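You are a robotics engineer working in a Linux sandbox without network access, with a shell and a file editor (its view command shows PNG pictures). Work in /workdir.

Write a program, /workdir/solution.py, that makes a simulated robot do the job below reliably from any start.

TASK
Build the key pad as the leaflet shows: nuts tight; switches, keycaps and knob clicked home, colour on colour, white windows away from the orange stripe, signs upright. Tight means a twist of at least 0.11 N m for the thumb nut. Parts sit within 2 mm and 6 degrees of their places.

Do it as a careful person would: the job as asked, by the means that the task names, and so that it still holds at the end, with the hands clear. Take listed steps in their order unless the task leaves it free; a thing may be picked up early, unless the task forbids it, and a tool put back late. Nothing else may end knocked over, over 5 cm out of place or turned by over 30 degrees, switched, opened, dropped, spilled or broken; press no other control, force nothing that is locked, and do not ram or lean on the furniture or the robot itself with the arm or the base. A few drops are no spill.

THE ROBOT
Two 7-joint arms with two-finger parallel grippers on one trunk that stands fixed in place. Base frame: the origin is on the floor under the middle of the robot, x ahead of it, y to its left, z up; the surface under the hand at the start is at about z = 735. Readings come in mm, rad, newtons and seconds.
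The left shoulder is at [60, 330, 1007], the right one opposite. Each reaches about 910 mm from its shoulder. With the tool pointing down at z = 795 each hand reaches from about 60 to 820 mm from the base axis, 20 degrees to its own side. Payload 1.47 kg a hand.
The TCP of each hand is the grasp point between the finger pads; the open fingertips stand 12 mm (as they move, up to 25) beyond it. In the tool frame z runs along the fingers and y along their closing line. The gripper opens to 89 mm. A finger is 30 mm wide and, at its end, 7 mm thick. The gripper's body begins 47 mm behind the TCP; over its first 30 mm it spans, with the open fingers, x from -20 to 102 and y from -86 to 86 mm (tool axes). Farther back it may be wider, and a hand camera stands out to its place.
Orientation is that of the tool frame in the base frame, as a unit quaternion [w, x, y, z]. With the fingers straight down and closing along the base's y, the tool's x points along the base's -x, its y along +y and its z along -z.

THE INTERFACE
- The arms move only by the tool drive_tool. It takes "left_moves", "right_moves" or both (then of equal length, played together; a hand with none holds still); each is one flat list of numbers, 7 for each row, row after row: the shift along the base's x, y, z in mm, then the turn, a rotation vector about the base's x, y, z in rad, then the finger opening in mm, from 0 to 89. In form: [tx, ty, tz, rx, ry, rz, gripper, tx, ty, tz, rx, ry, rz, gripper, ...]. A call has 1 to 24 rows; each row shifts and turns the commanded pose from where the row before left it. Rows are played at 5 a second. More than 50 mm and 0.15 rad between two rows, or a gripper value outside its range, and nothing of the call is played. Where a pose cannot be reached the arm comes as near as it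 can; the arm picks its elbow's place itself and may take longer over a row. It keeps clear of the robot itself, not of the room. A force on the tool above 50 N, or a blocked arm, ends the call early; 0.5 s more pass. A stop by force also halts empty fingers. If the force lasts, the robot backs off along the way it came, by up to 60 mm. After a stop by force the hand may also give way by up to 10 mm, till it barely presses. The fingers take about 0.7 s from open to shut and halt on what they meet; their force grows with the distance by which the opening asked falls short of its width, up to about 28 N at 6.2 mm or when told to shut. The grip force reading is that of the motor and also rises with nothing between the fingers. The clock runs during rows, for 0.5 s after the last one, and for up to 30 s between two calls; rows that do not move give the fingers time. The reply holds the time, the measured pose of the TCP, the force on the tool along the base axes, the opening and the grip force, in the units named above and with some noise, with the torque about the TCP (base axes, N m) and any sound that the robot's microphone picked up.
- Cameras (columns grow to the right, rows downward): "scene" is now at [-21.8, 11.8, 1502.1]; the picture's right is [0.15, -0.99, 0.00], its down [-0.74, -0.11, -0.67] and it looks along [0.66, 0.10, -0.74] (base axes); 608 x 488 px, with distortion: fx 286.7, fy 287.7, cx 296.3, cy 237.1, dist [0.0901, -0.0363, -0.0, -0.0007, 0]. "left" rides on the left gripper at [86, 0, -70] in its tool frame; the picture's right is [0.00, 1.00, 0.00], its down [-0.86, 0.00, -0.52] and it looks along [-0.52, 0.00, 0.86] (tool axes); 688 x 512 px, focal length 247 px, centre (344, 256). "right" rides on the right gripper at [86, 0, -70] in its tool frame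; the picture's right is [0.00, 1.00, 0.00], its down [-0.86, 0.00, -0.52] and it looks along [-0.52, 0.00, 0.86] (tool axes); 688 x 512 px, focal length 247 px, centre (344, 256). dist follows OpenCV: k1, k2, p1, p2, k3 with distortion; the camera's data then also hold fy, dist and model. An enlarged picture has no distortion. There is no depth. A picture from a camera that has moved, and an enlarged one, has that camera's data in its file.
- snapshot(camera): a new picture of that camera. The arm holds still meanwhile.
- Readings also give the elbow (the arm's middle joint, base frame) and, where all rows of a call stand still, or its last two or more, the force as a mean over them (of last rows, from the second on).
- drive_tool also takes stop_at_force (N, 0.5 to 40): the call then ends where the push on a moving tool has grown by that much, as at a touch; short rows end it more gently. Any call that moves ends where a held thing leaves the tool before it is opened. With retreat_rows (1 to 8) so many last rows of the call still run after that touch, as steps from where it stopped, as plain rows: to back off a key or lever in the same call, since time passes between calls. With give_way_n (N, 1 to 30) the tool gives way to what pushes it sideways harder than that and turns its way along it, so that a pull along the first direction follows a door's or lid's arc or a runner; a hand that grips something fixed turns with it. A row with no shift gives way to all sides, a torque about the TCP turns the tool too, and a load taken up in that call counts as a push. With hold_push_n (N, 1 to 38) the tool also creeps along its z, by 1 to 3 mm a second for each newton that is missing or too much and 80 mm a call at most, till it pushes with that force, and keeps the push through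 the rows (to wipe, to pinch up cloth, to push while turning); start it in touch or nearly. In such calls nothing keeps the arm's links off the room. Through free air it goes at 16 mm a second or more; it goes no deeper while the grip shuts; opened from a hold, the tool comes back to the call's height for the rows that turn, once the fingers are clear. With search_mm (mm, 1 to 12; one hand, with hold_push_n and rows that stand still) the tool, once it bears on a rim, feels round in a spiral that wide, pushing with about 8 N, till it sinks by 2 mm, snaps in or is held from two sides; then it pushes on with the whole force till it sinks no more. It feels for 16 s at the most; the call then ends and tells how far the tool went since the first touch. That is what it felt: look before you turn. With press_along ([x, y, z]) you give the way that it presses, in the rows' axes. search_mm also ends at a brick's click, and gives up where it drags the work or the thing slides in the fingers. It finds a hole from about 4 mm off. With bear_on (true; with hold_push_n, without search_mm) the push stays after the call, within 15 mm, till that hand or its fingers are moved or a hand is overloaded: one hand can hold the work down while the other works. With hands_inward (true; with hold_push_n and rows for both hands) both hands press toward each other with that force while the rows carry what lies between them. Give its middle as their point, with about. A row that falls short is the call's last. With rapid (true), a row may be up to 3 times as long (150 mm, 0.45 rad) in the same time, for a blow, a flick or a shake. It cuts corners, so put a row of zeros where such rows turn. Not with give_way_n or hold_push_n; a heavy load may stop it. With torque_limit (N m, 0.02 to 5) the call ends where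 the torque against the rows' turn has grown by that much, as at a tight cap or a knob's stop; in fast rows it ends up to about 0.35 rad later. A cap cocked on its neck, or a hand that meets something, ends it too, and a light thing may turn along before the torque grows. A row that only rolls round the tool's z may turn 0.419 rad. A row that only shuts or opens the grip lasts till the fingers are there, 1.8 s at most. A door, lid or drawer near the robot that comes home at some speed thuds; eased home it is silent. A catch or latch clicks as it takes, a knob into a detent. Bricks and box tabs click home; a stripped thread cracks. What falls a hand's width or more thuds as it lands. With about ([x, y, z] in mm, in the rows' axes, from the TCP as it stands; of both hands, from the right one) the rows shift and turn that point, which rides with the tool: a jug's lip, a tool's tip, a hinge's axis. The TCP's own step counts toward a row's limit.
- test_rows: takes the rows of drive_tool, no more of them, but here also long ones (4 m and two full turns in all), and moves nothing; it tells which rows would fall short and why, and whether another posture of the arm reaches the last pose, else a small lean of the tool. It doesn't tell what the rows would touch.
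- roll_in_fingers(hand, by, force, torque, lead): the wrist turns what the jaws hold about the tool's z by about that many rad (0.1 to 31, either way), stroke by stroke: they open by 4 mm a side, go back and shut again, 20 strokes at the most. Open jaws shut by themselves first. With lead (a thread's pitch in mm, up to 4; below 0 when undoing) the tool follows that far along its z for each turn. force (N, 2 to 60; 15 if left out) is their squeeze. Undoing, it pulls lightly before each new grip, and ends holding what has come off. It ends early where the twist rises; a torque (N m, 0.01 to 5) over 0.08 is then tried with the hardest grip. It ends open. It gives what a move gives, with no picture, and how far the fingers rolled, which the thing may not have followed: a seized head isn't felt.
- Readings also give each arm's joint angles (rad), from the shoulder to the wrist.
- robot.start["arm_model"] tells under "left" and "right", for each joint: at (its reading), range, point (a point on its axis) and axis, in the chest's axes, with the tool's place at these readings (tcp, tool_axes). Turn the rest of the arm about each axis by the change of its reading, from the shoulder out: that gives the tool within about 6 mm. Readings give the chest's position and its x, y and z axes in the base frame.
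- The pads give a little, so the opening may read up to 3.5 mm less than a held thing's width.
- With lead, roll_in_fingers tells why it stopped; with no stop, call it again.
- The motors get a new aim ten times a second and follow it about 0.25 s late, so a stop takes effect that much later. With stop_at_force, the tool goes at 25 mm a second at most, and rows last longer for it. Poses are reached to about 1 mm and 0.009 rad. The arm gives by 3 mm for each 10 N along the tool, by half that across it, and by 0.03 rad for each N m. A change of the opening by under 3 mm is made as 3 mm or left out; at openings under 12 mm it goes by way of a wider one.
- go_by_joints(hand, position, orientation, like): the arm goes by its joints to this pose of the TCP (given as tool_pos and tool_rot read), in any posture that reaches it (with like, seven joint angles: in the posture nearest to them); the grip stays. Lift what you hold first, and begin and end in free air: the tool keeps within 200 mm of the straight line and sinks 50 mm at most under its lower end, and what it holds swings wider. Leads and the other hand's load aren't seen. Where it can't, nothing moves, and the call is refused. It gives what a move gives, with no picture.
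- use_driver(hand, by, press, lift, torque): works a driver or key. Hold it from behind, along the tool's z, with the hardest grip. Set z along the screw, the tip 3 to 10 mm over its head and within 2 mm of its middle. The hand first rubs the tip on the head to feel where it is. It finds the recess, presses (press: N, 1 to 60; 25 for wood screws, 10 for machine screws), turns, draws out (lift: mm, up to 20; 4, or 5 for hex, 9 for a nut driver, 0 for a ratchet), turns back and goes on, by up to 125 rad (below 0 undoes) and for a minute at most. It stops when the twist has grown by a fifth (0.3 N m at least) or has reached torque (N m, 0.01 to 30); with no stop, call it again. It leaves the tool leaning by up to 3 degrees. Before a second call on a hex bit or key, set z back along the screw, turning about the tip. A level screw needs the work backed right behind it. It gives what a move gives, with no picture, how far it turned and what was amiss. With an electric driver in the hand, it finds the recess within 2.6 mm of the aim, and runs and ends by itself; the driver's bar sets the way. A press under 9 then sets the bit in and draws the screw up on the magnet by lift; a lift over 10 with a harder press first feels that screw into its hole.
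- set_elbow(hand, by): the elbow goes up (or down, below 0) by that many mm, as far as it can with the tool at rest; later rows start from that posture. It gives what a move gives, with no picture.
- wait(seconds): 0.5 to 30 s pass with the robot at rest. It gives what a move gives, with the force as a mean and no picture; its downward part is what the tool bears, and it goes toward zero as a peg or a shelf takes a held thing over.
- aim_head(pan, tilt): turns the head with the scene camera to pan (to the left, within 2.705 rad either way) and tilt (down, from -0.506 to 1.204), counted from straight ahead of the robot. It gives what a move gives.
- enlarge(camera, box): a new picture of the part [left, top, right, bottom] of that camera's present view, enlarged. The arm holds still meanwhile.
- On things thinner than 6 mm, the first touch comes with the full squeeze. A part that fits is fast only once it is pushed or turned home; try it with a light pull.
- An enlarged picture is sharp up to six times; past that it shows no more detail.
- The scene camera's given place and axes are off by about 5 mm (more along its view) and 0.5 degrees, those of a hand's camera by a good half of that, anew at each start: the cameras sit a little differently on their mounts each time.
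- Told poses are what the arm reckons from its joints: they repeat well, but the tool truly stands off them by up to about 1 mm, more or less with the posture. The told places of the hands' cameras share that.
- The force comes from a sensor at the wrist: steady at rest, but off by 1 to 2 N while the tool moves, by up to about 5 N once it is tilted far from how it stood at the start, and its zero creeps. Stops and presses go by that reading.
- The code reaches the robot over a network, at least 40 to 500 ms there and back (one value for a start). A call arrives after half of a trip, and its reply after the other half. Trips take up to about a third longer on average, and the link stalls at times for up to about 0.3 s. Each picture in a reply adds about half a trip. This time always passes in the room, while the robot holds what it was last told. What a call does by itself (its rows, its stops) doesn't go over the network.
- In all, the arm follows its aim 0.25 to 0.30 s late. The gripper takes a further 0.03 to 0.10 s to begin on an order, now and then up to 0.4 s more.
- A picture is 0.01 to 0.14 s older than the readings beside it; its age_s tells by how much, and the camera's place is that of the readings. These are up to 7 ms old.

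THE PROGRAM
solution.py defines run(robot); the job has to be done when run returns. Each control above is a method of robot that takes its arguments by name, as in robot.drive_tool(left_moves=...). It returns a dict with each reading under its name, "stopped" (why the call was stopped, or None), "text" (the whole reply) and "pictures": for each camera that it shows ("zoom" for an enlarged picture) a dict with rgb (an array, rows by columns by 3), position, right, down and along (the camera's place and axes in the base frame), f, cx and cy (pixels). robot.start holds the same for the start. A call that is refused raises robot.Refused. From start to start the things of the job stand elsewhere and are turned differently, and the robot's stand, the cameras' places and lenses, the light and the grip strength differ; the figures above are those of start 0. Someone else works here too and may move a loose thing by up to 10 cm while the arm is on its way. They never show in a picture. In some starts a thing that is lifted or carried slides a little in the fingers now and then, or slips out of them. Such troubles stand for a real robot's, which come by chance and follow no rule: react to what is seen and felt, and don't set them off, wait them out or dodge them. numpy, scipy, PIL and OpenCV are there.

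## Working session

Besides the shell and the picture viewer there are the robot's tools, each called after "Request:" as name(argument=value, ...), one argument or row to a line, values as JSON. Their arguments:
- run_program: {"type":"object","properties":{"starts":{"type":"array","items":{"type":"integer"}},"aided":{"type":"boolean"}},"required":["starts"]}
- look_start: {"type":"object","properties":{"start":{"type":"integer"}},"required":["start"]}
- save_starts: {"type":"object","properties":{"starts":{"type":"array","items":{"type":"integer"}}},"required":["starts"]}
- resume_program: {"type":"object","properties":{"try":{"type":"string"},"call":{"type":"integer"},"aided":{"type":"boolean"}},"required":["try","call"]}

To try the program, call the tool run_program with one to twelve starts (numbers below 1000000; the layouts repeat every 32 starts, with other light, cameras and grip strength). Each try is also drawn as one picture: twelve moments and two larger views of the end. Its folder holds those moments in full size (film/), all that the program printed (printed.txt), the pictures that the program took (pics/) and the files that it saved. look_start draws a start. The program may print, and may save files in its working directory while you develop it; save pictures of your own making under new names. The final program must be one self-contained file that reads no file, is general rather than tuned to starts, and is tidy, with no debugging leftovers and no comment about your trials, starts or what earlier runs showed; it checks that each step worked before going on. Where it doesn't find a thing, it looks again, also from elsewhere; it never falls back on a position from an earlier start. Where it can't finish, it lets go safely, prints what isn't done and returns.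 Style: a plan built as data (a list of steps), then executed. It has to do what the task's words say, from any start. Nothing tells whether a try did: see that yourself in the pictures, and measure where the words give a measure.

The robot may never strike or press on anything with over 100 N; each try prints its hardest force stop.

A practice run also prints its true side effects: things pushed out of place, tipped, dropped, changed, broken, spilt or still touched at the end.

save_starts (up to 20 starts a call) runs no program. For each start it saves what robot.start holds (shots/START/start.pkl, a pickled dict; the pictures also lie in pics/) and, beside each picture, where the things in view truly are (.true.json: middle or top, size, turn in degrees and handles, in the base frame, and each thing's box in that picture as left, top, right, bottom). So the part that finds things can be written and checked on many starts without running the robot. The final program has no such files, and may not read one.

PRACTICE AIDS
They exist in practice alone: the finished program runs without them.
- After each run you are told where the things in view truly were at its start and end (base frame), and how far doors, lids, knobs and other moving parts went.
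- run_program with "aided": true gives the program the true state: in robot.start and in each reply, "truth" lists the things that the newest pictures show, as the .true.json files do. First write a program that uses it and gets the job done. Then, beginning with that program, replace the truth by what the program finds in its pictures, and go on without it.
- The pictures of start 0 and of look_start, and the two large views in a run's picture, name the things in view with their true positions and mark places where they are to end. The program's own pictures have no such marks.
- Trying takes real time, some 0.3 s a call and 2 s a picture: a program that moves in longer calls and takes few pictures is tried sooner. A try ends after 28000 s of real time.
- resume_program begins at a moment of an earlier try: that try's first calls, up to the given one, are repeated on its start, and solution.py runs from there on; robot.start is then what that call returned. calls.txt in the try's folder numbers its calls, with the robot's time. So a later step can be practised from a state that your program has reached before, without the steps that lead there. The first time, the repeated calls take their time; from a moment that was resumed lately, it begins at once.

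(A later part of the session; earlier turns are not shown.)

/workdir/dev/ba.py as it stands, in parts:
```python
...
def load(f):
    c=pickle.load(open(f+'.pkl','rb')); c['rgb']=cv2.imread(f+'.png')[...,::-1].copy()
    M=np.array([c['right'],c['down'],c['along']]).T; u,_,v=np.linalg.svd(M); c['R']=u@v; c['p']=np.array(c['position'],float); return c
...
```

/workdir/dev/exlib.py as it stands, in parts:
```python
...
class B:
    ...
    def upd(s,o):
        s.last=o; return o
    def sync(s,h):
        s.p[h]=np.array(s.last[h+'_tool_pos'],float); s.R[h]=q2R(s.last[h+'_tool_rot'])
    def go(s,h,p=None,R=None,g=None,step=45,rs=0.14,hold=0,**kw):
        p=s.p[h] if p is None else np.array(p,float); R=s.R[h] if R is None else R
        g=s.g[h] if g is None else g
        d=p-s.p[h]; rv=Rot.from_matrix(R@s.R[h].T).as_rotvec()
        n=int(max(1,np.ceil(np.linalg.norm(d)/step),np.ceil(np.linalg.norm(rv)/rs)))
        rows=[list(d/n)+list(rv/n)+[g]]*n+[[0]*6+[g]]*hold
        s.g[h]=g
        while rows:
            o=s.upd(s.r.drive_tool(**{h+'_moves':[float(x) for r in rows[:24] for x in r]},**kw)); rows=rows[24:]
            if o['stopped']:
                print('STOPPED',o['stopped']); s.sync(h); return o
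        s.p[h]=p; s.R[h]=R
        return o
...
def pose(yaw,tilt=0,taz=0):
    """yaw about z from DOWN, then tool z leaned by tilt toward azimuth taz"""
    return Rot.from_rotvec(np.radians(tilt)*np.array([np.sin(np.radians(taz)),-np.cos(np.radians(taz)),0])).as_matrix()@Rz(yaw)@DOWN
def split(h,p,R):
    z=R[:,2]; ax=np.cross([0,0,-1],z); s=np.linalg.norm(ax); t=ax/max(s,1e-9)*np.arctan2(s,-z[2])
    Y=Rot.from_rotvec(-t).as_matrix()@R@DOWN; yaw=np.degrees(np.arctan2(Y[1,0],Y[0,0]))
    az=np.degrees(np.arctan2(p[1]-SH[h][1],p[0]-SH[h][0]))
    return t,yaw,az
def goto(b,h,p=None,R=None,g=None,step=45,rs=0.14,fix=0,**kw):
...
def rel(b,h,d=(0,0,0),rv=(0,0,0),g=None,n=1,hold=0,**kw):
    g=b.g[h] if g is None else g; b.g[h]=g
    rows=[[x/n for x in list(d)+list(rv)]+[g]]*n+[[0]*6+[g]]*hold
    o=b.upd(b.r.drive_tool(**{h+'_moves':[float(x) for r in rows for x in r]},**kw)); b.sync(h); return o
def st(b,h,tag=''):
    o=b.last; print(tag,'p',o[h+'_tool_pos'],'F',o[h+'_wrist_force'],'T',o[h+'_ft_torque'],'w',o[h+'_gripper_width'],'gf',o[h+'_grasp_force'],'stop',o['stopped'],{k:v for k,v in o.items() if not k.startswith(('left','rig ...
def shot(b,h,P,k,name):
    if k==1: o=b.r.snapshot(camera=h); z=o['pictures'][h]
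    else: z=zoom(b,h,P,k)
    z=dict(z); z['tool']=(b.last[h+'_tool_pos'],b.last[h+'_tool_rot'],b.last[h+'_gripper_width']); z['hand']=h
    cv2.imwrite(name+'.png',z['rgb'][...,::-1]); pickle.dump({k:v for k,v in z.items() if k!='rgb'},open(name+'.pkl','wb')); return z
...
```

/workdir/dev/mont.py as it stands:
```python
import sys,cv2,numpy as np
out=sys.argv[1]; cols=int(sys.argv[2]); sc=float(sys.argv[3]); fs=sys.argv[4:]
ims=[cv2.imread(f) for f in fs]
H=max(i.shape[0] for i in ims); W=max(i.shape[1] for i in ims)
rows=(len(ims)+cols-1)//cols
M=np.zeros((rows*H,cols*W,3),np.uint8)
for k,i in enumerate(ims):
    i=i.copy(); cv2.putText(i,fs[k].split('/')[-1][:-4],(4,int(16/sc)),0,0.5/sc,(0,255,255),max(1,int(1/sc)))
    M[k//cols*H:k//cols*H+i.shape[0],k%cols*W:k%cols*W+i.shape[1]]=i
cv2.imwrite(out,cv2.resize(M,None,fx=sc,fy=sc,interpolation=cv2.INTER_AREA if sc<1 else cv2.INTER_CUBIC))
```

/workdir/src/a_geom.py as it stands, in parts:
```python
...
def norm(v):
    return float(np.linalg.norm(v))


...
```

```bash
cd /workdir; rm -f /tmp/a.png; python3 dev/mont.py /tmp/a.png 2 1 runs/009_start1/L01a.png runs/009_start1/L04a.png runs/009_start1/R00a.png runs/009_start1/R02a.png; cat dev/ba.py
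```

```text
import numpy as np,cv2,pickle,glob,sys,os
from scipy.spatial.transform import Rotation as Rot
from scipy.optimize import least_squares
from scipy.sparse import lil_matrix
np.set_printoptions(precision=3,suppress=True,linewidth=150)
def load(f):
    c=pickle.load(open(f+'.pkl','rb')); c['rgb']=cv2.imread(f+'.png')[...,::-1].copy()
    M=np.array([c['right'],c['down'],c['along']]).T; u,_,v=np.linalg.svd(M); c['R']=u@v; c['p']=np.array(c['position'],float); return c
def run(d,pre):
    sts=sorted({os.path.basename(f)[:3] for f in glob.glob(f'{d}/{pre}[0-9][0-9]a.png')})
    sift=cv2.SIFT_create(4000,contrastThreshold=0.006); F=[]; cams=[]
    for s in sts:
        rays=[];des=[];wt=[]
        for f in glob.glob(f'{d}/{s}*.png'):
            c=load(f[:-4])
            if c['f']>700 or '_' in os.path.basename(f): continue
            k,e=sift.detectAndCompute(cv2.cvtColor(c['rgb'],cv2.COLOR_RGB2GRAY),None)
            uv=np.array([x.pt for x in k]); sz=np.array([x.size for x in k])
            r=np.c_[(uv[:,0]-.25+.5-c['cx'])/c['f'],(uv[:,1]-.25+.5-c['cy'])/c['f'],np.ones(len(uv))]
            ok=(sz<10)&((r[:,1]<.12)|((abs(r[:,0])<.33)&(r[:,1]<.75))); rays.append(r[ok]); des.append(e[ok]); wt.append(np.full(ok.sum(),c['f']))
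        F.append((np.vstack(rays),np.vstack(des),np.concatenate(wt))); cams.append((c['p'],c['R']))
    M=[]
    for i in range(len(sts)):
        for j in range(i+1,len(sts)):
            m=cv2.BFMatcher().knnMatch(F[i][1],F[j][1],k=2)
            m=np.array([(a.queryIdx,a.trainIdx) for a,b in m if a.distance<.8*b.distance])
            if not len(m): continue
            a=F[i][0][m[:,0]]; b=F[j][0][m[:,1]]
            def hit(r,c): w=r@c[1].T; return c[0]+w*((742-c[0][2])/w[:,2:])
            ok=np.linalg.norm(hit(a,cams[i])-hit(b,cams[j]),axis=1)<20
            for k in np.nonzero(ok)[0]: M.append((i,j,*a[k],*b[k],min(F[i][2][m[k,0]],F[j][2][m[k,1]])))
    M=np.array(M); I=M[:,0].astype(int); J=M[:,1].astype(int); n=len(sts)
    P0=np.array([c[0] for c in cams]); R0=np.array([c[1] for c in cams])
    def camsof(x):
        e=x[6:].reshape(n,6)
        R=Rot.from_rotvec(e[:,3:]/1000).as_matrix()@R0@Rot.from_rotvec(x[3:6]/1000).as_matrix(); return P0+R0@x[:3]+e[:,:3],R
    def tri(x):
        P,R=camsof(x); a=np.einsum('nij,nj->ni',R[I],M[:,2:5]); b=np.einsum('nij,nj->ni',R[J],M[:,5:8]); d=P[J]-P[I]
        nn=np.cross(a,b); l=np.linalg.norm(nn,axis=1); ta=np.sum(np.cross(d,b)*nn,1)/l**2
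        return np.sum(d*nn,1)/l/np.clip(ta,150,500)*M[:,8], P[I]+a*ta[:,None], l
    x=np.zeros(6+6*n); keep=np.ones(len(M),bool)
    for sc in(3,1,.4):
        f=lambda x:np.r_[(lambda r:np.sign(r)*np.sqrt(np.log1p((r/sc)**2))*sc)(tri(x)[0][keep])/.4,(x[6:].reshape(n,6)/[.3,.3,.3,.7,.7,.7]).ravel(),x[:6]/[3,3,3,6,6,6]]
        x=least_squares(f,x,method='lm').x; r,X,l=tri(x); keep=(abs(r)<3*sc)&(l>.1)
    z=X[keep][:,2]; print(d,pre,keep.sum(),x[:6],'table',np.median(z[abs(z-735)<2.5]).round(2)); np.save(f'{d}/mount{pre}.npy',x[:6])
    P,R=camsof(x); pickle.dump({s:(P[i],R[i]) for i,s in enumerate(sts)},open(f'{d}/ba{pre}.pk','wb'))
if __name__=='__main__': run(sys.argv[1],sys.argv[2])
```

View /tmp/a.png

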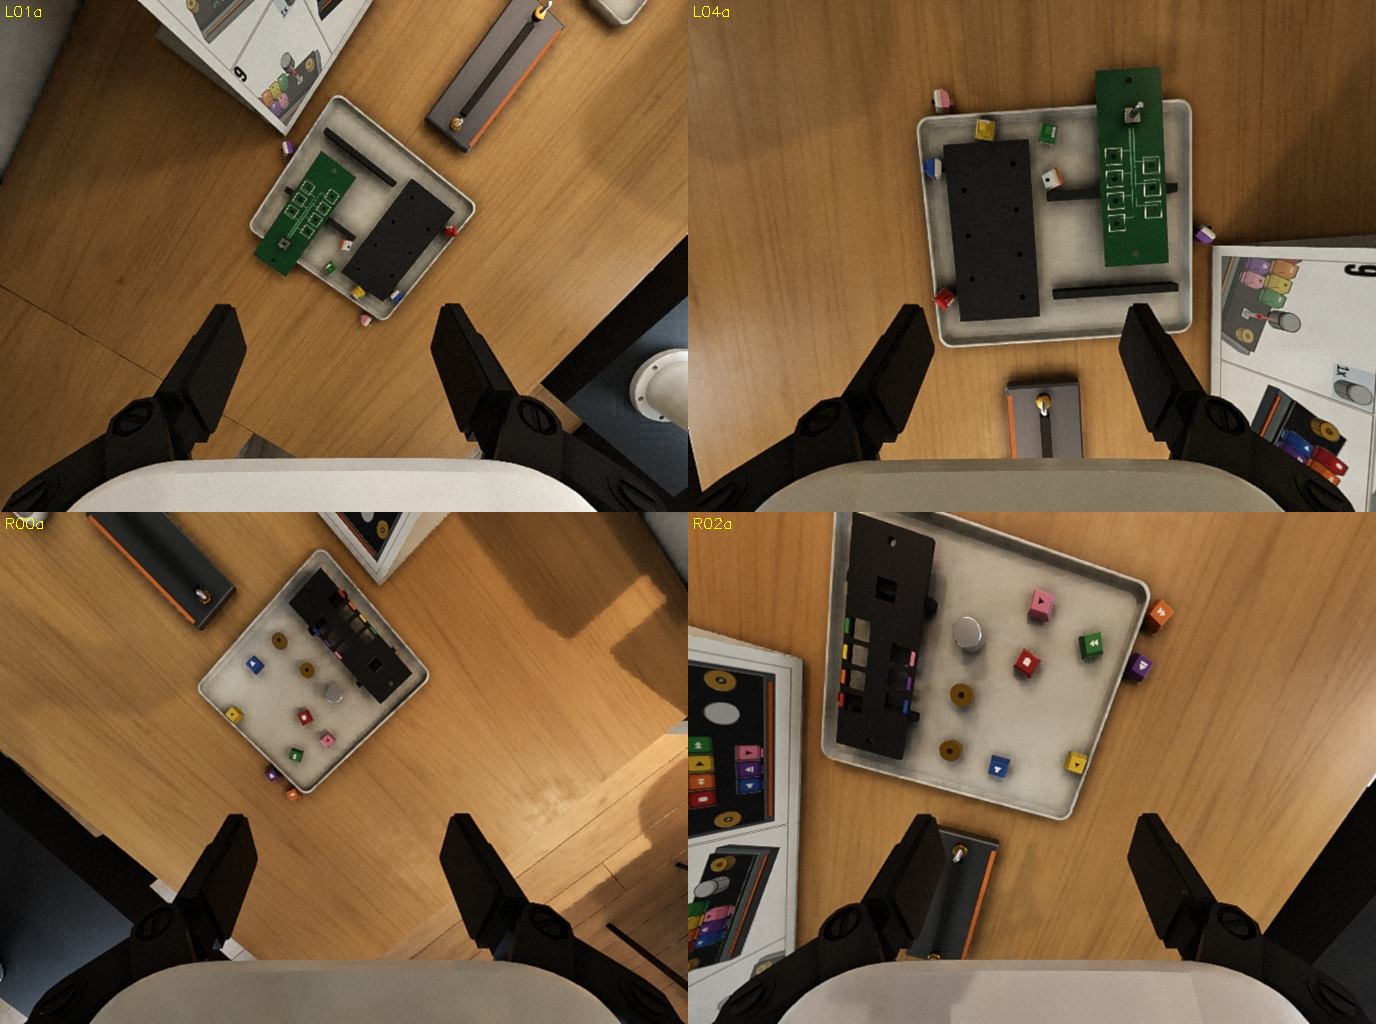

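```bash
cd /workdir; python3 - <<'E'
import json,glob
f=glob.glob('shots/0/pics/*scene*.true.json')+glob.glob('shots/0/*.true.json'); print(f)
t=json.load(open(f[0])); print(json.dumps(t[:3] if isinstance(t,list) else t)[:1500])
E
cat > dev/ex7.py <<'E'
def tipz(w): return np.interp(w,[0,20,40,60,89],[24.4,25.3,23.9,21.1,12.2])
def tr(b,name,k=0):
    return [t for t in b.truth if name in t['name']][k]
def look(b,h,name,P=None,k=1):
    z=shot(b,h,P,k,name)
def snap(b,h):
    o=b.r.snapshot(camera=h); b.truth=o['truth']; return o
def run(robot):
    b=B(robot); b.truth=robot.start['truth']; T0=list(b.truth)
    L,R='left','right'
    goto(b,R,[350,-330,1000],pose(-90))
    # base
    goto(b,L,[640,139,850],pose(85),89); goto(b,L,[640,139,758],None,89,fix=1); rel(b,L,g=66); st(b,L,'base grip')
    rel(b,L,[0,0,30],n=2,hold=3); st(b,L,'base lifted')
    goto(b,L,[470,139,788]); goto(b,L,[470,0,788],pose(90)); goto(b,L,[470,0,762])
    rel(b,L,[0,0,-6],n=6,stop_at_force=3); st(b,L,'base down'); rel(b,L,g=89); goto(b,L,[470,0,900])
    snap(b,L); print(tr(b,'base'))
    # board
    goto(b,L,[744,372,900],pose(83),75); goto(b,L,[744,372,770],None,75,fix=1); rel(b,L,g=50); st(b,L,'board grip')
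    rel(b,L,[0,0,100],n=4,hold=3); st(b,L,'board lifted')
    goto(b,L,[470,0,870],pose(90)); goto(b,L,[470,0,792],fix=1); look(b,L,'b1'); look(b,L,'b2',[470,-74,770],5)
    o=rel(b,L,[0,0,-24],n=12,stop_at_force=4); st(b,L,'board down'); print(o['text'])
    look(b,L,'b3',[470,-74,770],5)
    rel(b,L,g=66); goto(b,L,[470,0,900]); snap(b,L); print(tr(b,'board'),tr(b,'base'))
    goto(b,L,[350,330,1000])
    # plate
    goto(b,R,[716,-103,900],pose(-95),75); goto(b,R,[716,-103,771],None,75,fix=1); rel(b,R,g=50); st(b,R,'plate grip')
    rel(b,R,[0,0,100],n=4,hold=3); st(b,R,'plate lifted')
    goto(b,R,[470,0,870],pose(-90)); goto(b,R,[470,0,803],fix=1); look(b,R,'p1'); look(b,R,'p2',[470,74,770],5)
    o=rel(b,R,[0,0,-30],n=15,stop_at_force=4); st(b,R,'plate down'); print(o['text'])
    look(b,R,'p3',[470,74,770],5)
    rel(b,R,g=66); goto(b,R,[470,0,900]); snap(b,R); print(tr(b,'plate'),tr(b,'base'))
E
cat dev/exlib.py dev/ex7.py > solution.py
```

```text
['shots/0/pics/000_scene.true.json']
{"time_s": 0.0, "things": [{"name": "key pad base", "centre": [640.0, 139.0, 752.0], "size": [176.0, 72.0, 34.0], "yaw": -95.0, "tilt": 0, "foot_top_z": [735.0, 769.0], "box": [262, 231, 315, 256]}, {"name": "circuit board", "centre": [744.0, 372.0, 762.0], "size": [168.0, 56.0, 22.0], "yaw": -97.0, "tilt": 0, "foot_top_z": [751.0, 772.0], "box": [209, 205, 254, 222]}, {"name": "switch plate", "centre": [716.0, -103.0, 753.0], "size": [168.0, 56.0, 5.0], "yaw": -95.0, "tilt": 0, "foot_top_z": [751.0, 756.0], "box": [335, 223, 379, 243]}, {"name": "thumb nut", "centre": [762.0, 8.0, 741.0], "size": [19.0, 19.0, 12.0], "yaw": -156.0, "tilt": 0, "foot_top_z": [735.0, 747.0], "box": [326, 220, 332, 225]}, {"name": "thumb nut", "centre": [554.0, 2.0, 745.0], "size": [19.0, 19.0, 12.0],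 "yaw": 5.0, "tilt": 0, "foot_top_z": [739.0, 751.0], "box": [323, 263, 329, 270]}, {"name": "red key switch", "centre": [797.0, 413.0, 748.0], "size": [16.0, 16.0, 18.0], "yaw": -55.0, "tilt": 32, "foot_top_z": [735.0, 762.0]}, {"name": "red keycap", "centre": [615.0, -59.0, 745.0], "size": [18.0, 18.0, 12.0], "yaw": -22.0, "tilt": 0, "foot_top_z": [739.0, 751.0], "box": [342, 251, 350, 259]}, {"name": "orange key switch", "centre": [686.0, 448.0, 746.0], "size": [16.0, 16.0, 18.0], "yaw": 70.0, "tilt": 110, "foot_top_z": [736.0, 757.0], "box": [206, 221, 211, 226]}, {"name": "orange keycap", "centre": [555.0, -135.0, 745.0], "size": [18.0, 18.0, 12.0], "yaw": -95.0, "tilt": 0, "foot_top_z": [739.0,
```

Request:
run_program(
  starts=[0],
  aided=true,
)

```text
start 0: the program ran to its end; ended at 70 s after 44 calls; force stops 0; side effects: none; picture: runs/011_start0/film.png
truly, at the start (base frame, mm): key pad base middle [640.0, 139.0, 752.0], turned -95.0 degrees; circuit board middle [744.0, 372.0, 762.0], turned -97.0 degrees; switch plate middle [716.0, -103.0, 753.0], turned -95.0 degrees; thumb nut middle [762.0, 8.0, 741.0], turned -156.0 degrees; thumb nut middle [554.0, 2.0, 745.0], turned 5.0 degrees; red key switch middle [797.0, 413.0, 748.0], turned -55.0 degrees; red keycap middle [615.0, -59.0, 745.0], turned -22.0 degrees; orange key switch middle [686.0, 448.0, 746.0], turned 70.0 degrees; orange keycap middle [555.0, -135.0, 745.0], turned -95.0 degrees; yellow key switch middle [787.0, 320.0, 749.0], turned 115.0 degrees; yellow keycap middle [563.0, -44.0, 745.0], turned -95.0 degrees; green key switch middle [705.0, 503.0, 743.0], turned 145.0 degrees; green keycap middle [614.0, -102.0, 745.0], turned 87.0 degrees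; blue key switch middle [681.0, 372.0, 748.0], turned 89.0 degrees; blue keycap middle [611.0, -25.0, 745.0], turned -95.0 degrees; purple key switch middle [639.0, 324.0, 754.0], turned -97.0 degrees
truly, at the end (base frame, mm): key pad base middle [470.0, 0.0, 752.0], turned -90.0 degrees; circuit board middle [470.0, 0.0, 766.0], turned -90.0 degrees; switch plate middle [470.0, 0.0, 759.0], turned -90.0 degrees; thumb nut middle [762.0, 8.0, 741.0], turned -156.0 degrees; thumb nut middle [554.0, 2.0, 745.0], turned 5.0 degrees; red keycap middle [615.0, -59.0, 745.0], turned -22.0 degrees; orange keycap middle [555.0, -135.0, 745.0], turned -95.0 degrees; yellow key switch middle [786.0, 318.0, 748.0], turned 113.0 degrees; yellow keycap middle [563.0, -44.0, 745.0], turned -95.0 degrees; green keycap middle [614.0, -102.0, 745.0], turned 87.0 degrees; blue keycap middle [610.0, -25.0, 745.0], turned -95.0 degrees; purple keycap middle [575.0, -88.0, 745.0], turned 32.0 degrees; pink key switch middle [596.0, 479.0, 746.0], turned 43.0 degrees; pink keycap middle [598.0, -162.0, 745.0], turned -95.0 degrees; volume knob middle [644.0, -152.0, 747.0], turned -95.0 degrees; keycap tray middle [644.0, -97.0, 743.0], turned -95.0 degrees
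.1, -0.1, 1007.1]
chest axes: [[1.0, 0.0, 0.0], [0.0, 1.0, 0.0], [0.0, 0.0, 1.0]]
head pan, tilt: [0.147, 0.84]
stopped in row 5 (left hand): the force on the tool changed by as much as was asked; the commanded pose now lies on the row's line, as far along as the tool got
{'name': 'circuit board', 'centre': [470.0, 0.0, 766.0], 'size': [168.0, 56.0, 22.0], 'yaw': -90.0, 'tilt': 0, 'foot_top_z': [755.0, 777.0]} {'name': 'key pad base', 'centre': [470.0, 0.0, 752.0], 'size': [176.0, 72.0, 34.0], 'yaw': -90.0, 'tilt': 0, 'foot_top_z': [735.0, 769.0]}
plate grip p [715.9, -102.8, 770.6] F [0.4, -0.5, -0.3] T [0.05, 0.02, 0.0] w 56.0 gf 27.8 stop None {'time_s': 55.2}
plate lifted p [716.1, -102.9, 871.1] F [0.1, -0.4, -0.8] T [0.07, 0.01, 0.0] w 56.0 gf 27.8 stop None {'time_s': 57.2}
plate down p [469.8, -0.1, 779.0] F [1.5, 0.2, -1.2] T [0.08, 0.07, 0.1] w 56.0 gf 27.8 stop stopped in row 14 (right hand): the force on the tool changed by as much as was asked; the commanded pose now lies on the row's line, as far along as the tool got {'time_s': 66.7, 'stopped in row 14 (right hand)': "the force on the tool changed by as much as was asked; the commanded pose now lies on the row's line, as far along as the tool got"}
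time_s: 66.7
left_tool_pos: [351.5, 328.5, 999.7]
left_tool_rot: [0.0, 0.708, -0.706, -0.002]
left_wrist_force: [-0.1, 0.1, 0.3]
left_ft_torque: [-0.02, -0.02, 0.0]
left_gripper_width: 65.5
left_grasp_force: 0.1
left_joint angles: [0.709, -0.771, -0.538, 2.494, -0.377, 1.363, -1.18]
left_elbow: [-53.0, 462.0, 1248.3]
right_tool_pos: [469.8, -0.1, 779.0]
right_tool_rot: [0.004, 0.704, 0.71, 0.001]
right_wrist_force: [1.5, 0.2, -1.2]
right_ft_torque: [0.08, 0.07, 0.1]
right_gripper_width: 56.0
right_grasp_force: 27.8
right_joint angles: [0.871, 0.466, -0.199, 2.016, 0.131, 0.668, -0.99]
right_elbow: [182.1, -201.0, 1246.0]
right joints allow a turn about the tool's z of: [4.538, -2.793]
chest position: [-0.1, -0.1, 1007.1]
chest axes: [[1.0, 0.0, 0.0], [0.0, 1.0, 0.0], [0.0, 0.0, 1.0]]
head pan, tilt: [0.147, 0.84]
stopped in row 14 (right hand): the force on the tool changed by as much as was asked; the commanded pose now lies on the row's line, as far along as the tool got
{'name': 'switch plate', 'centre': [470.0, 0.0, 759.0], 'size': [168.0, 56.0, 5.0], 'yaw': -90.0, 'tilt': 0, 'foot_top_z': [757.0, 761.0]} {'name': 'key pad base', 'centre': [470.0, 0.0, 752.0], 'size': [176.0, 72.0, 34.0], 'yaw': -90.0, 'tilt': 0, 'foot_top_z': [735.0, 769.0]}
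```

View /workdir/runs/011_start0/film.png

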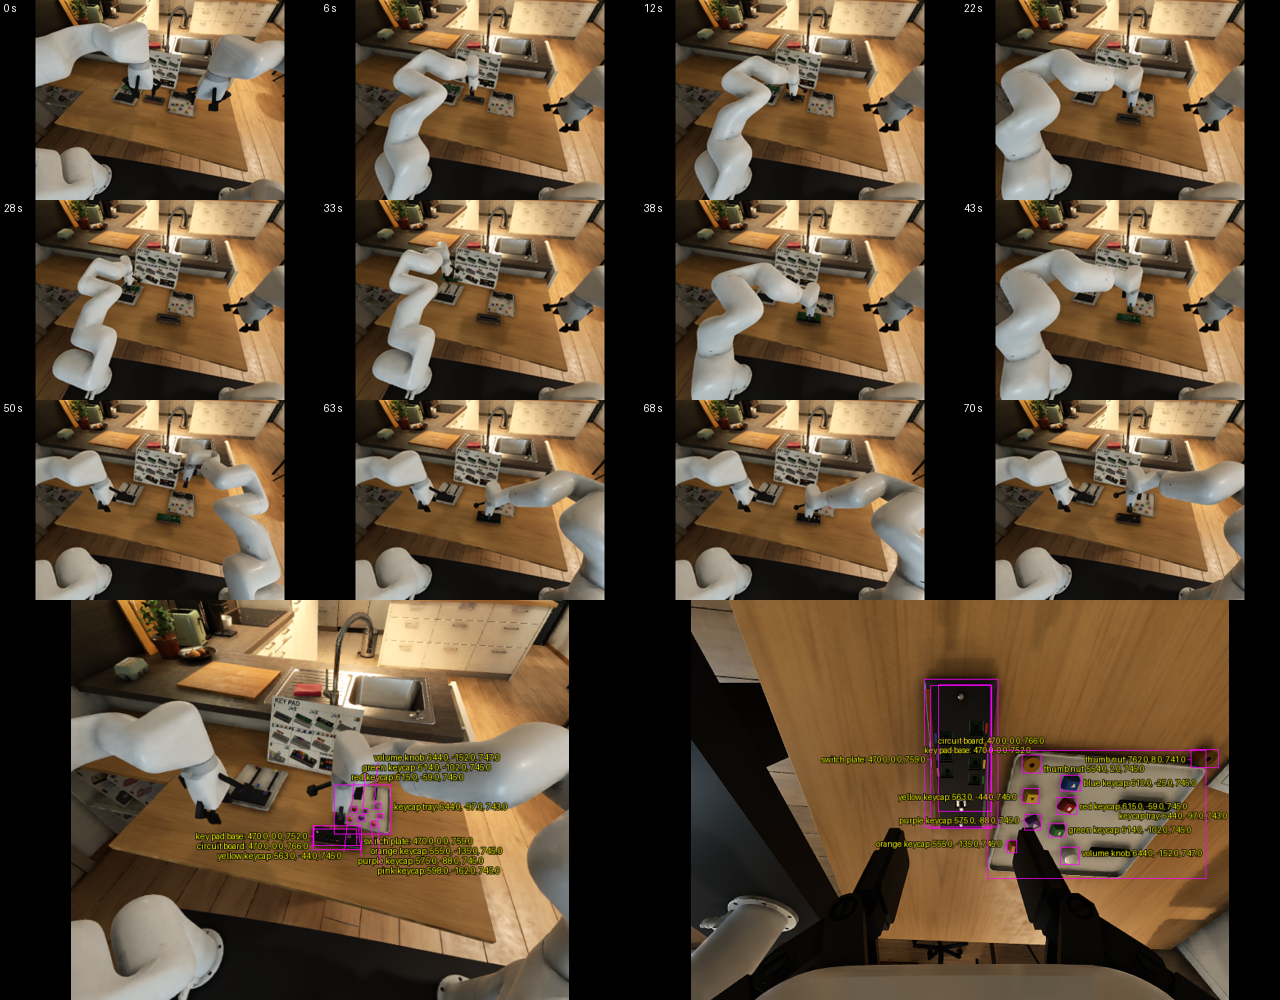

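```bash
cd /workdir; grep -E "^(base|board|plate|\{)" runs/011_start0/printed.txt | cut -c1-200; tail -5 runs/011_start0/calls.txt; ls runs/011_start0
```

```text
base grip p [639.5, 138.9, 758.4] F [1.4, -0.1, 0.4] T [-0.21, 0.13, -0.02] w 72.0 gf 26.9 stop None {'time_s': 9.8}
base lifted p [639.8, 139.2, 787.9] F [0.1, 0.0, -9.6] T [0.0, 0.01, 0.0] w 72.0 gf 27.8 stop None {'time_s': 11.5}
base down p [469.8, 0.3, 758.2] F [0.2, -0.3, -8.6] T [0.01, -0.02, 0.01] w 72.0 gf 27.6 stop stopped in row 6 (left hand): the force on the tool changed by as much as was asked; the commanded pose no
{'name': 'key pad base', 'centre': [470.0, 0.0, 752.0], 'size': [176.0, 72.0, 34.0], 'yaw': -90.0, 'tilt': 0, 'foot_top_z': [735.0, 769.0]}
board grip p [743.7, 372.1, 769.8] F [0.0, 0.1, 0.6] T [0.02, -0.01, 0.0] w 56.0 gf 27.9 stop None {'time_s': 31.3}
board lifted p [743.9, 372.3, 869.7] F [-0.2, 0.0, 0.1] T [0.0, -0.03, 0.0] w 56.0 gf 28.3 stop None {'time_s': 33.4}
board down p [470.1, -0.4, 786.6] F [0.1, 0.4, 0.0] T [0.0, 0.03, 0.0] w 56.0 gf 27.6 stop stopped in row 5 (left hand): the force on the tool changed by as much as was asked; the commanded pose now l
{'name': 'circuit board', 'centre': [470.0, 0.0, 766.0], 'size': [168.0, 56.0, 22.0], 'yaw': -90.0, 'tilt': 0, 'foot_top_z': [755.0, 777.0]} {'name': 'key pad base', 'centre': [470.0, 0.0, 752.0], 'si
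plate grip p [715.9, -102.8, 770.6] F [0.4, -0.5, -0.3] T [0.05, 0.02, 0.0] w 56.0 gf 27.8 stop None {'time_s': 55.2}
plate lifted p [716.1, -102.9, 871.1] F [0.1, -0.4, -0.8] T [0.07, 0.01, 0.0] w 56.0 gf 27.8 stop None {'time_s': 57.2}
plate down p [469.8, -0.1, 779.0] F [1.5, 0.2, -1.2] T [0.08, 0.07, 0.1] w 56.0 gf 27.8 stop stopped in row 14 (right hand): the force on the tool changed by as much as was asked; the commanded pose n
{'name': 'switch plate', 'centre': [470.0, 0.0, 759.0], 'size': [168.0, 56.0, 5.0], 'yaw': -90.0, 'tilt': 0, 'foot_top_z': [757.0, 761.0]} {'name': 'key pad base', 'centre': [470.0, 0.0, 752.0], 'size
40 66.7 s drive_tool
41 66.9 s enlarge
42 68.1 s drive_tool
43 69.4 s drive_tool
44 69.5 s snapshot
b1.pkl
b1.png
b2.pkl
b2.png
b3.pkl
b3.png
calls.txt
film
film.png
p1.pkl
p1.png
p2.pkl
p2.png
p3.pkl
p3.png
pics
printed.txt
solution.py
```

```bash
cd /workdir
rm -f /tmp/a.png; D=runs/011_start0; python3 dev/mont.py /tmp/a.png 3 0.66 $D/b1.png $D/b2.png $D/b3.png $D/p1.png $D/p2.png $D/p3.png
```

```text
(no output)
```

View /tmp/a.png

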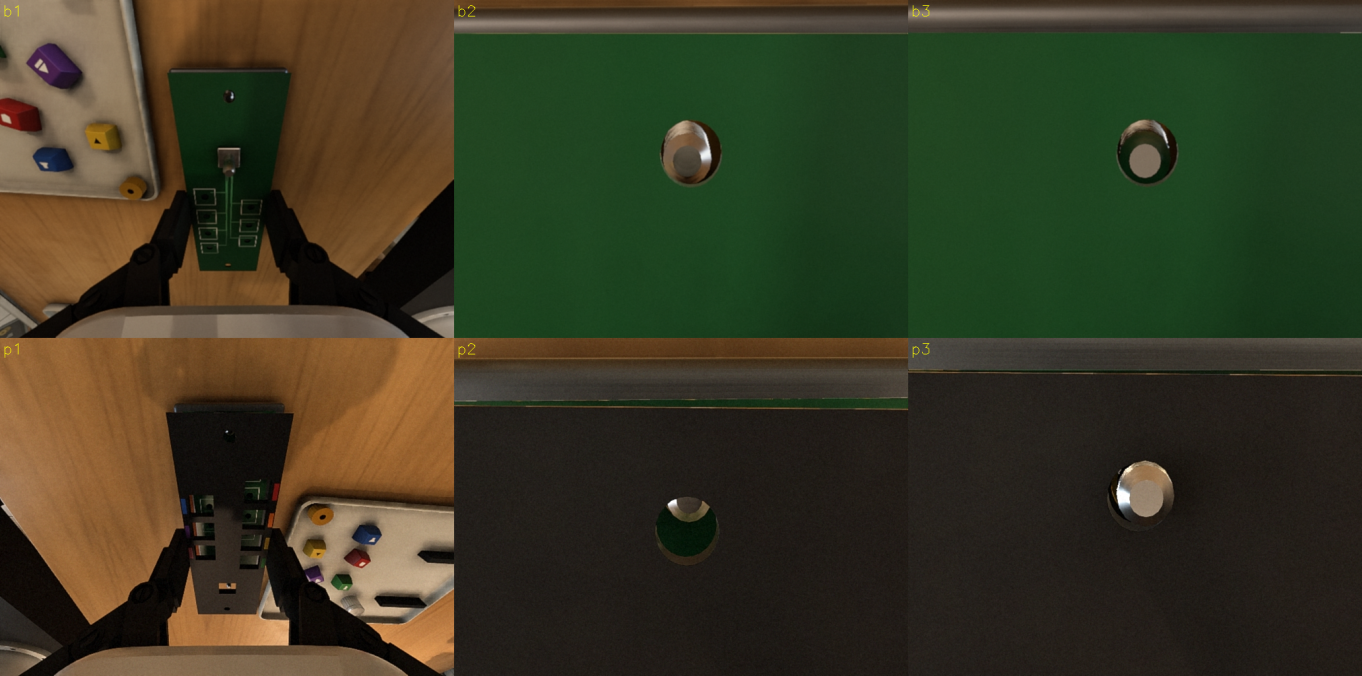

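```bash
cd /workdir; cat > dev/exc.py <<'E'
def tipz(w): return np.interp(w,[0,20,40,60,89],[24.4,25.3,23.9,21.1,12.2])
def tr(b,name,k=0):
    return [t for t in b.truth if name in t['name']][k]
def near(b,name,P):
    c=[t for t in b.truth if name in t['name']]
    if not c: return None
    t=min(c,key=lambda t:np.linalg.norm(np.array(t['centre'][:2])-P[:2])); return {k:t[k] for k in('name','centre','yaw','tilt','foot_top_z')}
def look(b,h,name,P=None,k=1):
    z=shot(b,h,P,k,name)
def snap(b,h):
    o=b.r.snapshot(camera=h); b.truth=o['truth']; return o
def say(o): print('   >>',[l for l in o['text'].split('\n') if not l.startswith(('left','right','chest','head','time'))])
L,R='left','right'
def begin(robot):
    b=B(robot); b.truth=robot.start.get('truth')
    return b
E
cat > dev/ex8.py <<'E'
def run(robot):
    import types
    o=robot.wait(seconds=0.5); robot.start.update({k:v for k,v in o.items() if k!='pictures'}); b=begin(robot); b.g[R]=66
    goto(b,R,[555,-6,850],pose(-95),27); goto(b,R,[554,-5,767],None,27,fix=1,stop_at_force=6); st(b,R,'at nut'); rel(b,R,g=10); st(b,R,'nut grip')
    rel(b,R,[0,0,50],n=2,hold=2); look(b,R,'n1',b.p[R]+[0,0,-20],4); snap(b,R); t=near(b,'nut',b.p[R]); print(t,b.p[R])
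    d=np.array(t['centre'])-b.p[R]
    goto(b,R,[470-d[0],74-d[1],802],fix=1);  look(b,R,'n2',[470,74,770],4)
    o=rel(b,R,[0,0,-14],n=14,stop_at_force=3); st(b,R,'nut down'); say(o); look(b,R,'n3',[470,74,770],4); snap(b,R); print(near(b,'nut',b.p[R]))
    rel(b,R,g=30); snap(b,R); t=near(b,'nut',b.p[R]); print(t); look(b,R,'n4',[470,74,770],4)
    goto(b,R,[470,74,t['foot_top_z'][0]+3+25],fix=1)
    for i in range(4):
        o=b.upd(robot.roll_in_fingers(hand=R,by=20,force=15,torque=0.16,lead=0.8)); say(o); st(b,R,'rolled'); snap(b,R); print(near(b,'nut',np.array([470,74])))
        b.sync(R); look(b,R,f'n{5+i}',[470,74,770],4)
E
cat dev/exlib.py dev/exc.py dev/ex8.py > solution.py
```

```text
(no output)
```

Request:
resume_program(
  try="011_start0",
  call=44,
  aided=true,
)

```text
start 0: the program ran to its end; ended at 106 s after 29 calls; force stops 0; side effects: pad base is still touched; pad nut2 is still touched; picture: runs/012_start0/film.png
truly, at the start (base frame, mm): key pad base middle [640.0, 139.0, 752.0], turned -95.0 degrees; circuit board middle [744.0, 372.0, 762.0], turned -97.0 degrees; switch plate middle [716.0, -103.0, 753.0], turned -95.0 degrees; thumb nut middle [762.0, 8.0, 741.0], turned -156.0 degrees; thumb nut middle [554.0, 2.0, 745.0], turned 5.0 degrees; red key switch middle [797.0, 413.0, 748.0], turned -55.0 degrees; red keycap middle [615.0, -59.0, 745.0], turned -22.0 degrees; orange key switch middle [686.0, 448.0, 746.0], turned 70.0 degrees; orange keycap middle [555.0, -135.0, 745.0], turned -95.0 degrees; yellow key switch middle [787.0, 320.0, 749.0], turned 115.0 degrees; yellow keycap middle [563.0, -44.0, 745.0], turned -95.0 degrees; green key switch middle [705.0, 503.0, 743.0], turned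 145.0 degrees; green keycap middle [614.0, -102.0, 745.0], turned 87.0 degrees; blue key switch middle [681.0, 372.0, 748.0], turned 89.0 degrees; blue keycap middle [611.0, -25.0, 745.0], turned -95.0 degrees; purple key switch middle [639.0, 324.0, 754.0], turned -97.0 degrees
truly, at the end (base frame, mm): key pad base middle [467.0, 1.0, 752.0], turned -88.0 degrees; circuit board middle [468.0, 1.0, 766.0], turned -88.0 degrees; switch plate middle [467.0, 1.0, 759.0], turned -88.0 degrees; thumb nut middle [762.0, 8.0, 741.0], turned -156.0 degrees; thumb nut middle [473.0, 73.0, 771.0], turned 84.0 degrees; red keycap middle [616.0, -59.0, 745.0], turned -22.0 degrees; orange keycap middle [555.0, -135.0, 745.0], turned -95.0 degrees; yellow key switch middle [786.0, 318.0, 748.0], turned 113.0 degrees; yellow keycap middle [563.0, -44.0, 745.0], turned -95.0 degrees; green key switch middle [705.0, 503.0, 743.0], turned 145.0 degrees; green keycap middle [614.0, -102.0, 745.0], turned 87.0 degrees; blue key switch middle [681.0, 372.0, 748.0], turned 89.0 degrees; blue keycap middle [611.0, -25.0, 745.0], turned -95.0 degrees; purple key switch middle [639.0, 324.0, 754.0], turned -97.0 degrees; purple keycap middle [575.0, -88.0, 745.0], turned 32.0 degrees; pink key switch middle [596.0, 479.0, 746.0], turned 43.0 degrees
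00.0]} [554.   -5.3 821.6]
STOPPED stopped in row 3 (right hand): the held thing left the tool; the commanded pose is now the measured one
nut down p [470.0, 67.7, 802.4] F [1.2, 0.0, 1.6] T [0.06, 0.04, -0.01] w 9.7 gf 0.2 stop stopped in row 5 (right hand): the force on the tool changed by as much as was asked; the commanded pose now lies on the row's line, as far along as the tool got {'time_s': 83.8, 'stopped in row 5 (right hand)': "the force on the tool changed by as much as was asked; the commanded pose now lies on the row's line, as far along as the tool got"}
   >> ["stopped in row 5 (right hand): the force on the tool changed by as much as was asked; the commanded pose now lies on the row's line, as far along as the tool got"]
{'name': 'thumb nut', 'centre': [473.0, 73.0, 772.0], 'yaw': 51.0, 'tilt': 49, 'foot_top_z': [758.0, 786.0]}
{'name': 'thumb nut', 'centre': [478.0, 73.0, 771.0], 'yaw': 82.0, 'tilt': 88, 'foot_top_z': [757.0, 784.0]}
   >> ['fingers rolled: 0.0', 'strokes: 0', 'stopped: the jaws are shut, and hold nothing']
rolled p [471.9, 74.3, 787.1] F [0.9, -0.2, -0.4] T [0.07, 0.15, -0.01] w 16.3 gf 27.7 stop the jaws are shut, and hold nothing {'time_s': 97.2, 'fingers rolled': 0.0, 'strokes': 0}
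{'name': 'thumb nut', 'centre': [473.0, 73.0, 771.0], 'yaw': 84.0, 'tilt': 90, 'foot_top_z': [757.0, 784.0]}
   >> ['fingers rolled: 0.0', 'strokes: 0', 'stopped: the jaws are shut, and hold nothing']
rolled p [471.9, 74.3, 787.1] F [0.8, -0.1, -0.4] T [0.05, 0.13, -0.01] w 16.3 gf 27.7 stop the jaws are shut, and hold nothing {'time_s': 100.0, 'fingers rolled': 0.0, 'strokes': 0}
{'name': 'thumb nut', 'centre': [473.0, 73.0, 771.0], 'yaw': 84.0, 'tilt': 90, 'foot_top_z': [757.0, 784.0]}
   >> ['fingers rolled: 0.0', 'strokes: 0', 'stopped: the jaws are shut, and hold nothing']
rolled p [471.9, 74.3, 787.1] F [0.8, -0.2, -0.3] T [0.07, 0.14, -0.01] w 16.3 gf 27.9 stop the jaws are shut, and hold nothing {'time_s': 102.7, 'fingers rolled': 0.0, 'strokes': 0}
{'name': 'thumb nut', 'centre': [473.0, 73.0, 771.0], 'yaw': 84.0, 'tilt': 90, 'foot_top_z': [757.0, 784.0]}
   >> ['fingers rolled: 0.0', 'strokes: 0', 'stopped: the jaws are shut, and hold nothing']
rolled p [471.9, 74.3, 787.1] F [0.7, -0.1, -0.3] T [0.05, 0.13, -0.01] w 16.3 gf 28.4 stop the jaws are shut, and hold nothing {'time_s': 105.5, 'fingers rolled': 0.0, 'strokes': 0}
{'name': 'thumb nut', 'centre': [473.0, 73.0, 771.0], 'yaw': 84.0, 'tilt': 90, 'foot_top_z': [757.0, 784.0]}
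```

```bash
cd /workdir; head -8 runs/012_start0/printed.txt | cut -c1-260; rm -f /tmp/a.png; D=runs/012_start0; python3 dev/mont.py /tmp/a.png 3 0.66 $D/n1.png $D/n2.png $D/n3.png; sed -n 44,60p $D/calls.txt
```

```text
STOPPED stopped in row 2 (right hand): the force on the tool changed by as much as was asked; the commanded pose now lies on the row's line, as far along as the tool got
at nut p [554.4, -5.2, 772.0] F [-0.2, -0.5, 0.8] T [0.03, 0.07, 0.01] w 26.8 gf 0.4 stop stopped in row 2 (right hand): the force on the tool changed by as much as was asked; the commanded pose now lies on the row's line, as far along as the tool got {'time_s
nut grip p [554.3, -5.1, 772.2] F [-0.5, -0.4, 1.7] T [0.05, 0.08, 0.01] w 18.8 gf 22.5 stop None {'time_s': 78.3}
{'name': 'thumb nut', 'centre': [554.0, 2.0, 794.0], 'yaw': 5.0, 'tilt': 0, 'foot_top_z': [788.0, 800.0]} [554.   -5.3 821.6]
STOPPED stopped in row 3 (right hand): the held thing left the tool; the commanded pose is now the measured one
nut down p [470.0, 67.7, 802.4] F [1.2, 0.0, 1.6] T [0.06, 0.04, -0.01] w 9.7 gf 0.2 stop stopped in row 5 (right hand): the force on the tool changed by as much as was asked; the commanded pose now lies on the row's line, as far along as the tool got {'time_s
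   >> ["stopped in row 5 (right hand): the force on the tool changed by as much as was asked; the commanded pose now lies on the row's line, as far along as the tool got"]
{'name': 'thumb nut', 'centre': [473.0, 73.0, 772.0], 'yaw': 51.0, 'tilt': 49, 'foot_top_z': [758.0, 786.0]}
44 69.5 s snapshot
45 70.8 s wait
46 72.3 s drive_tool
47 76.5 s drive_tool
48 78.3 s drive_tool
49 79.8 s drive_tool
50 80.0 s enlarge
51 80.3 s snapshot
52 81.9 s drive_tool
53 82.1 s enlarge
54 83.8 s drive_tool
55 84.0 s enlarge
56 84.2 s snapshot
57 85.4 s drive_tool
58 85.6 s snapshot
59 85.9 s enlarge
60 86.9 s drive_tool
```

View /tmp/a.png

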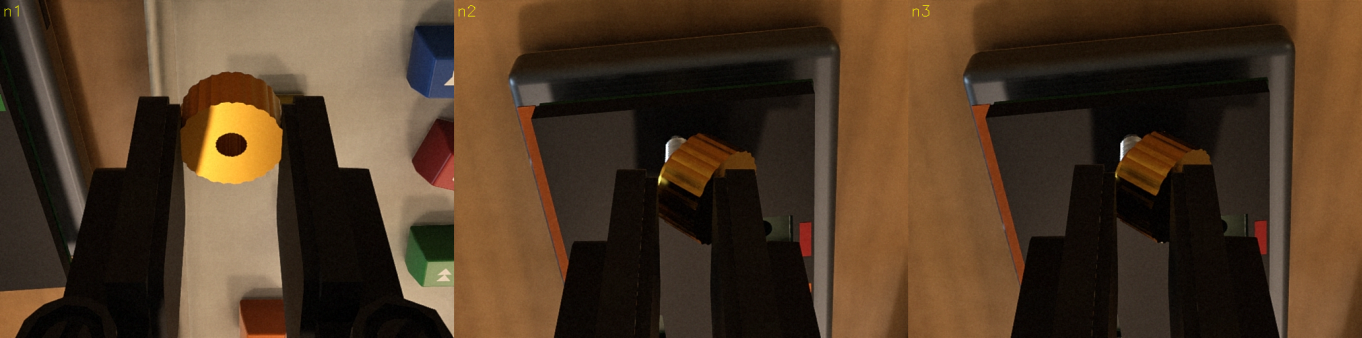

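```bash
cd /workdir; cat > dev/ex8.py <<'E'
def run(robot):
    o=robot.wait(seconds=0.5); robot.start.update({k:v for k,v in o.items() if k!='pictures'}); b=begin(robot); b.g[R]=66
    snap(b,R); print([t for t in b.truth if 'tray' in t['name'] or 'knob' in t['name'] or 'leaf' in t['name']])
    goto(b,R,[554,-5,850],pose(-95),27); goto(b,R,[554,-5,773],None,27,fix=1); rel(b,R,g=10); st(b,R,'nut grip')
    rel(b,R,[0,0,60],n=2,hold=2); snap(b,R); t=near(b,'nut',b.p[R]); print(t,b.p[R])
    d=np.array(t['centre'])-b.p[R]
    goto(b,R,[470-d[0],74-d[1],830]); goto(b,R,[470-d[0],74-d[1],808],fix=1);  look(b,R,'n2',[470,74,770],4)
    o=rel(b,R,[0,0,-14],n=14,stop_at_force=3); st(b,R,'nut down'); say(o); look(b,R,'n3',[470,74,770],4); snap(b,R); print(near(b,'nut',b.p[R]))
    rel(b,R,g=30); snap(b,R); t=near(b,'nut',b.p[R]); print(t); look(b,R,'n4',[470,74,770],4)
    goto(b,R,[470,74,t['foot_top_z'][0]+4+25],fix=1)
    for i in range(3):
        o=b.upd(robot.roll_in_fingers(hand=R,by=20,force=15,torque=0.16,lead=0.8)); say(o); print(o['right_tool_pos'],o['right_wrist_force'],o['right_ft_torque'],o['right_gripper_width'],o['time_s']); snap(b,R); print(near(b,'nut',np.array([470,74])))
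        b.sync(R); look(b,R,f'n{5+i}',[470,74,770],4)
E
cat dev/exlib.py dev/exc.py dev/ex8.py > solution.py
python3 - <<'E'
import re
s=open('/workdir/dev/exlib.py').read()
s=s.replace("'stop',o['stopped'],{k:v for k,v in o.items() if not k.startswith(('left','right','chest','head')) and k not in('text','stopped','truth','pictures')})","'stop',(o['stopped'] or '')[:60],{k:v for k,v in o.items() if not k.startswith(('left','right','chest','head','stopped')) and k not in('text','truth','pictures')})").replace("print('STOPPED',o['stopped'])","print('STOPPED',o['stopped'][:70])")
open('/workdir/dev/exlib.py','w').write(s)
E
cat dev/exlib.py dev/exc.py dev/ex8.py > solution.py
```

```text
(no output)
```

Request:
resume_program(
  try="011_start0",
  call=44,
  aided=true,
)

```text
start 0: the program ran to its end; ended at 237 s after 29 calls; force stops 0; side effects: none; picture: runs/013_start0/film.png
truly, at the start (base frame, mm): key pad base middle [640.0, 139.0, 752.0], turned -95.0 degrees; circuit board middle [744.0, 372.0, 762.0], turned -97.0 degrees; switch plate middle [716.0, -103.0, 753.0], turned -95.0 degrees; thumb nut middle [762.0, 8.0, 741.0], turned -156.0 degrees; thumb nut middle [554.0, 2.0, 745.0], turned 5.0 degrees; red key switch middle [797.0, 413.0, 748.0], turned -55.0 degrees; red keycap middle [615.0, -59.0, 745.0], turned -22.0 degrees; orange key switch middle [686.0, 448.0, 746.0], turned 70.0 degrees; orange keycap middle [555.0, -135.0, 745.0], turned -95.0 degrees; yellow key switch middle [787.0, 320.0, 749.0], turned 115.0 degrees; yellow keycap middle [563.0, -44.0, 745.0], turned -95.0 degrees; green key switch middle [705.0, 503.0, 743.0], turned 145.0 degrees; green keycap middle [614.0, -102.0, 745.0], turned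 87.0 degrees; blue key switch middle [681.0, 372.0, 748.0], turned 89.0 degrees; blue keycap middle [611.0, -25.0, 745.0], turned -95.0 degrees; purple key switch middle [639.0, 324.0, 754.0], turned -97.0 degrees
truly, at the end (base frame, mm): key pad base middle [470.0, 0.0, 752.0], turned -90.0 degrees; circuit board middle [471.0, -1.0, 766.0], turned -90.0 degrees; switch plate middle [470.0, -1.0, 759.0], turned -90.0 degrees; thumb nut middle [470.0, 74.0, 767.0], turned -16.0 degrees; red key switch middle [797.0, 413.0, 748.0], turned -55.0 degrees; red keycap middle [615.0, -59.0, 745.0], turned -22.0 degrees; orange key switch middle [686.0, 448.0, 746.0], turned 70.0 degrees; orange keycap middle [555.0, -135.0, 745.0], turned -95.0 degrees; yellow key switch middle [786.0, 318.0, 748.0], turned 113.0 degrees; yellow keycap middle [563.0, -44.0, 745.0], turned -95.0 degrees; green key switch middle [705.0, 503.0, 743.0], turned 145.0 degrees; blue key switch middle [681.0, 372.0, 748.0], turned 89.0 degrees; purple key switch middle [639.0, 324.0, 754.0], turned -97.0 degrees; purple keycap middle [575.0, -88.0, 745.0], turned 32.0 degrees; pink key switch middle [596.0, 479.0, 746.0], turned 43.0 degrees; pink keycap middle [598.0, -162.0, 745.0], turned -95.0 degrees
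[]
nut grip p [554.3, -4.1, 773.8] F [0.1, -0.3, 0.1] T [0.04, 0.04, 0.01] w 18.8 gf 23.4 stop  {'time_s': 75.8}
{'name': 'thumb nut', 'centre': [553.0, 2.0, 805.0], 'yaw': 6.0, 'tilt': 2, 'foot_top_z': [798.0, 811.0]} [553.4  -4.6 833.4]
nut down p [469.9, 68.5, 801.1] F [0.3, 0.0, -0.4] T [0.06, -0.02, -0.01] w 18.4 gf 22.9 stop stopped in row 9 (right hand): the force on the tool changed {'time_s': 84.3}
   >> ["stopped in row 9 (right hand): the force on the tool changed by as much as was asked; the commanded pose now lies on the row's line, as far along as the tool got"]
{'name': 'thumb nut', 'centre': [470.0, 74.0, 772.0], 'yaw': 6.0, 'tilt': 0, 'foot_top_z': [766.0, 778.0]}
{'name': 'thumb nut', 'centre': [470.0, 74.0, 772.0], 'yaw': 6.0, 'tilt': 0, 'foot_top_z': [766.0, 778.0]}
   >> ['fingers rolled: 19.722', 'strokes: 7']
[471.2, 72.9, 794.4] [0.5, -0.5, 0.0] [0.09, 0.08, 0.01] 28.9 149.2
{'name': 'thumb nut', 'centre': [470.0, 74.0, 770.0], 'yaw': -41.0, 'tilt': 0, 'foot_top_z': [764.0, 776.0]}
   >> ['fingers rolled: 17.994', 'strokes: 8', 'stopped: the twist at the wrist rose to the torque asked for']
[471.5, 72.6, 794.9] [0.5, 0.1, 0.2] [-0.01, 0.07, 0.01] 28.9 224.0
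{'name': 'thumb nut', 'centre': [470.0, 74.0, 767.0], 'yaw': -14.0, 'tilt': 0, 'foot_top_z': [761.0, 773.0]}
   >> ['fingers rolled: 0.017', 'strokes: 2', 'stopped: the twist at the wrist rose to the torque asked for']
[471.4, 72.6, 795.3] [0.3, -0.2, 0.0] [0.05, 0.04, 0.0] 28.9 236.0
{'name': 'thumb nut', 'centre': [470.0, 74.0, 767.0], 'yaw': -16.0, 'tilt': 0, 'foot_top_z': [761.0, 773.0]}
```

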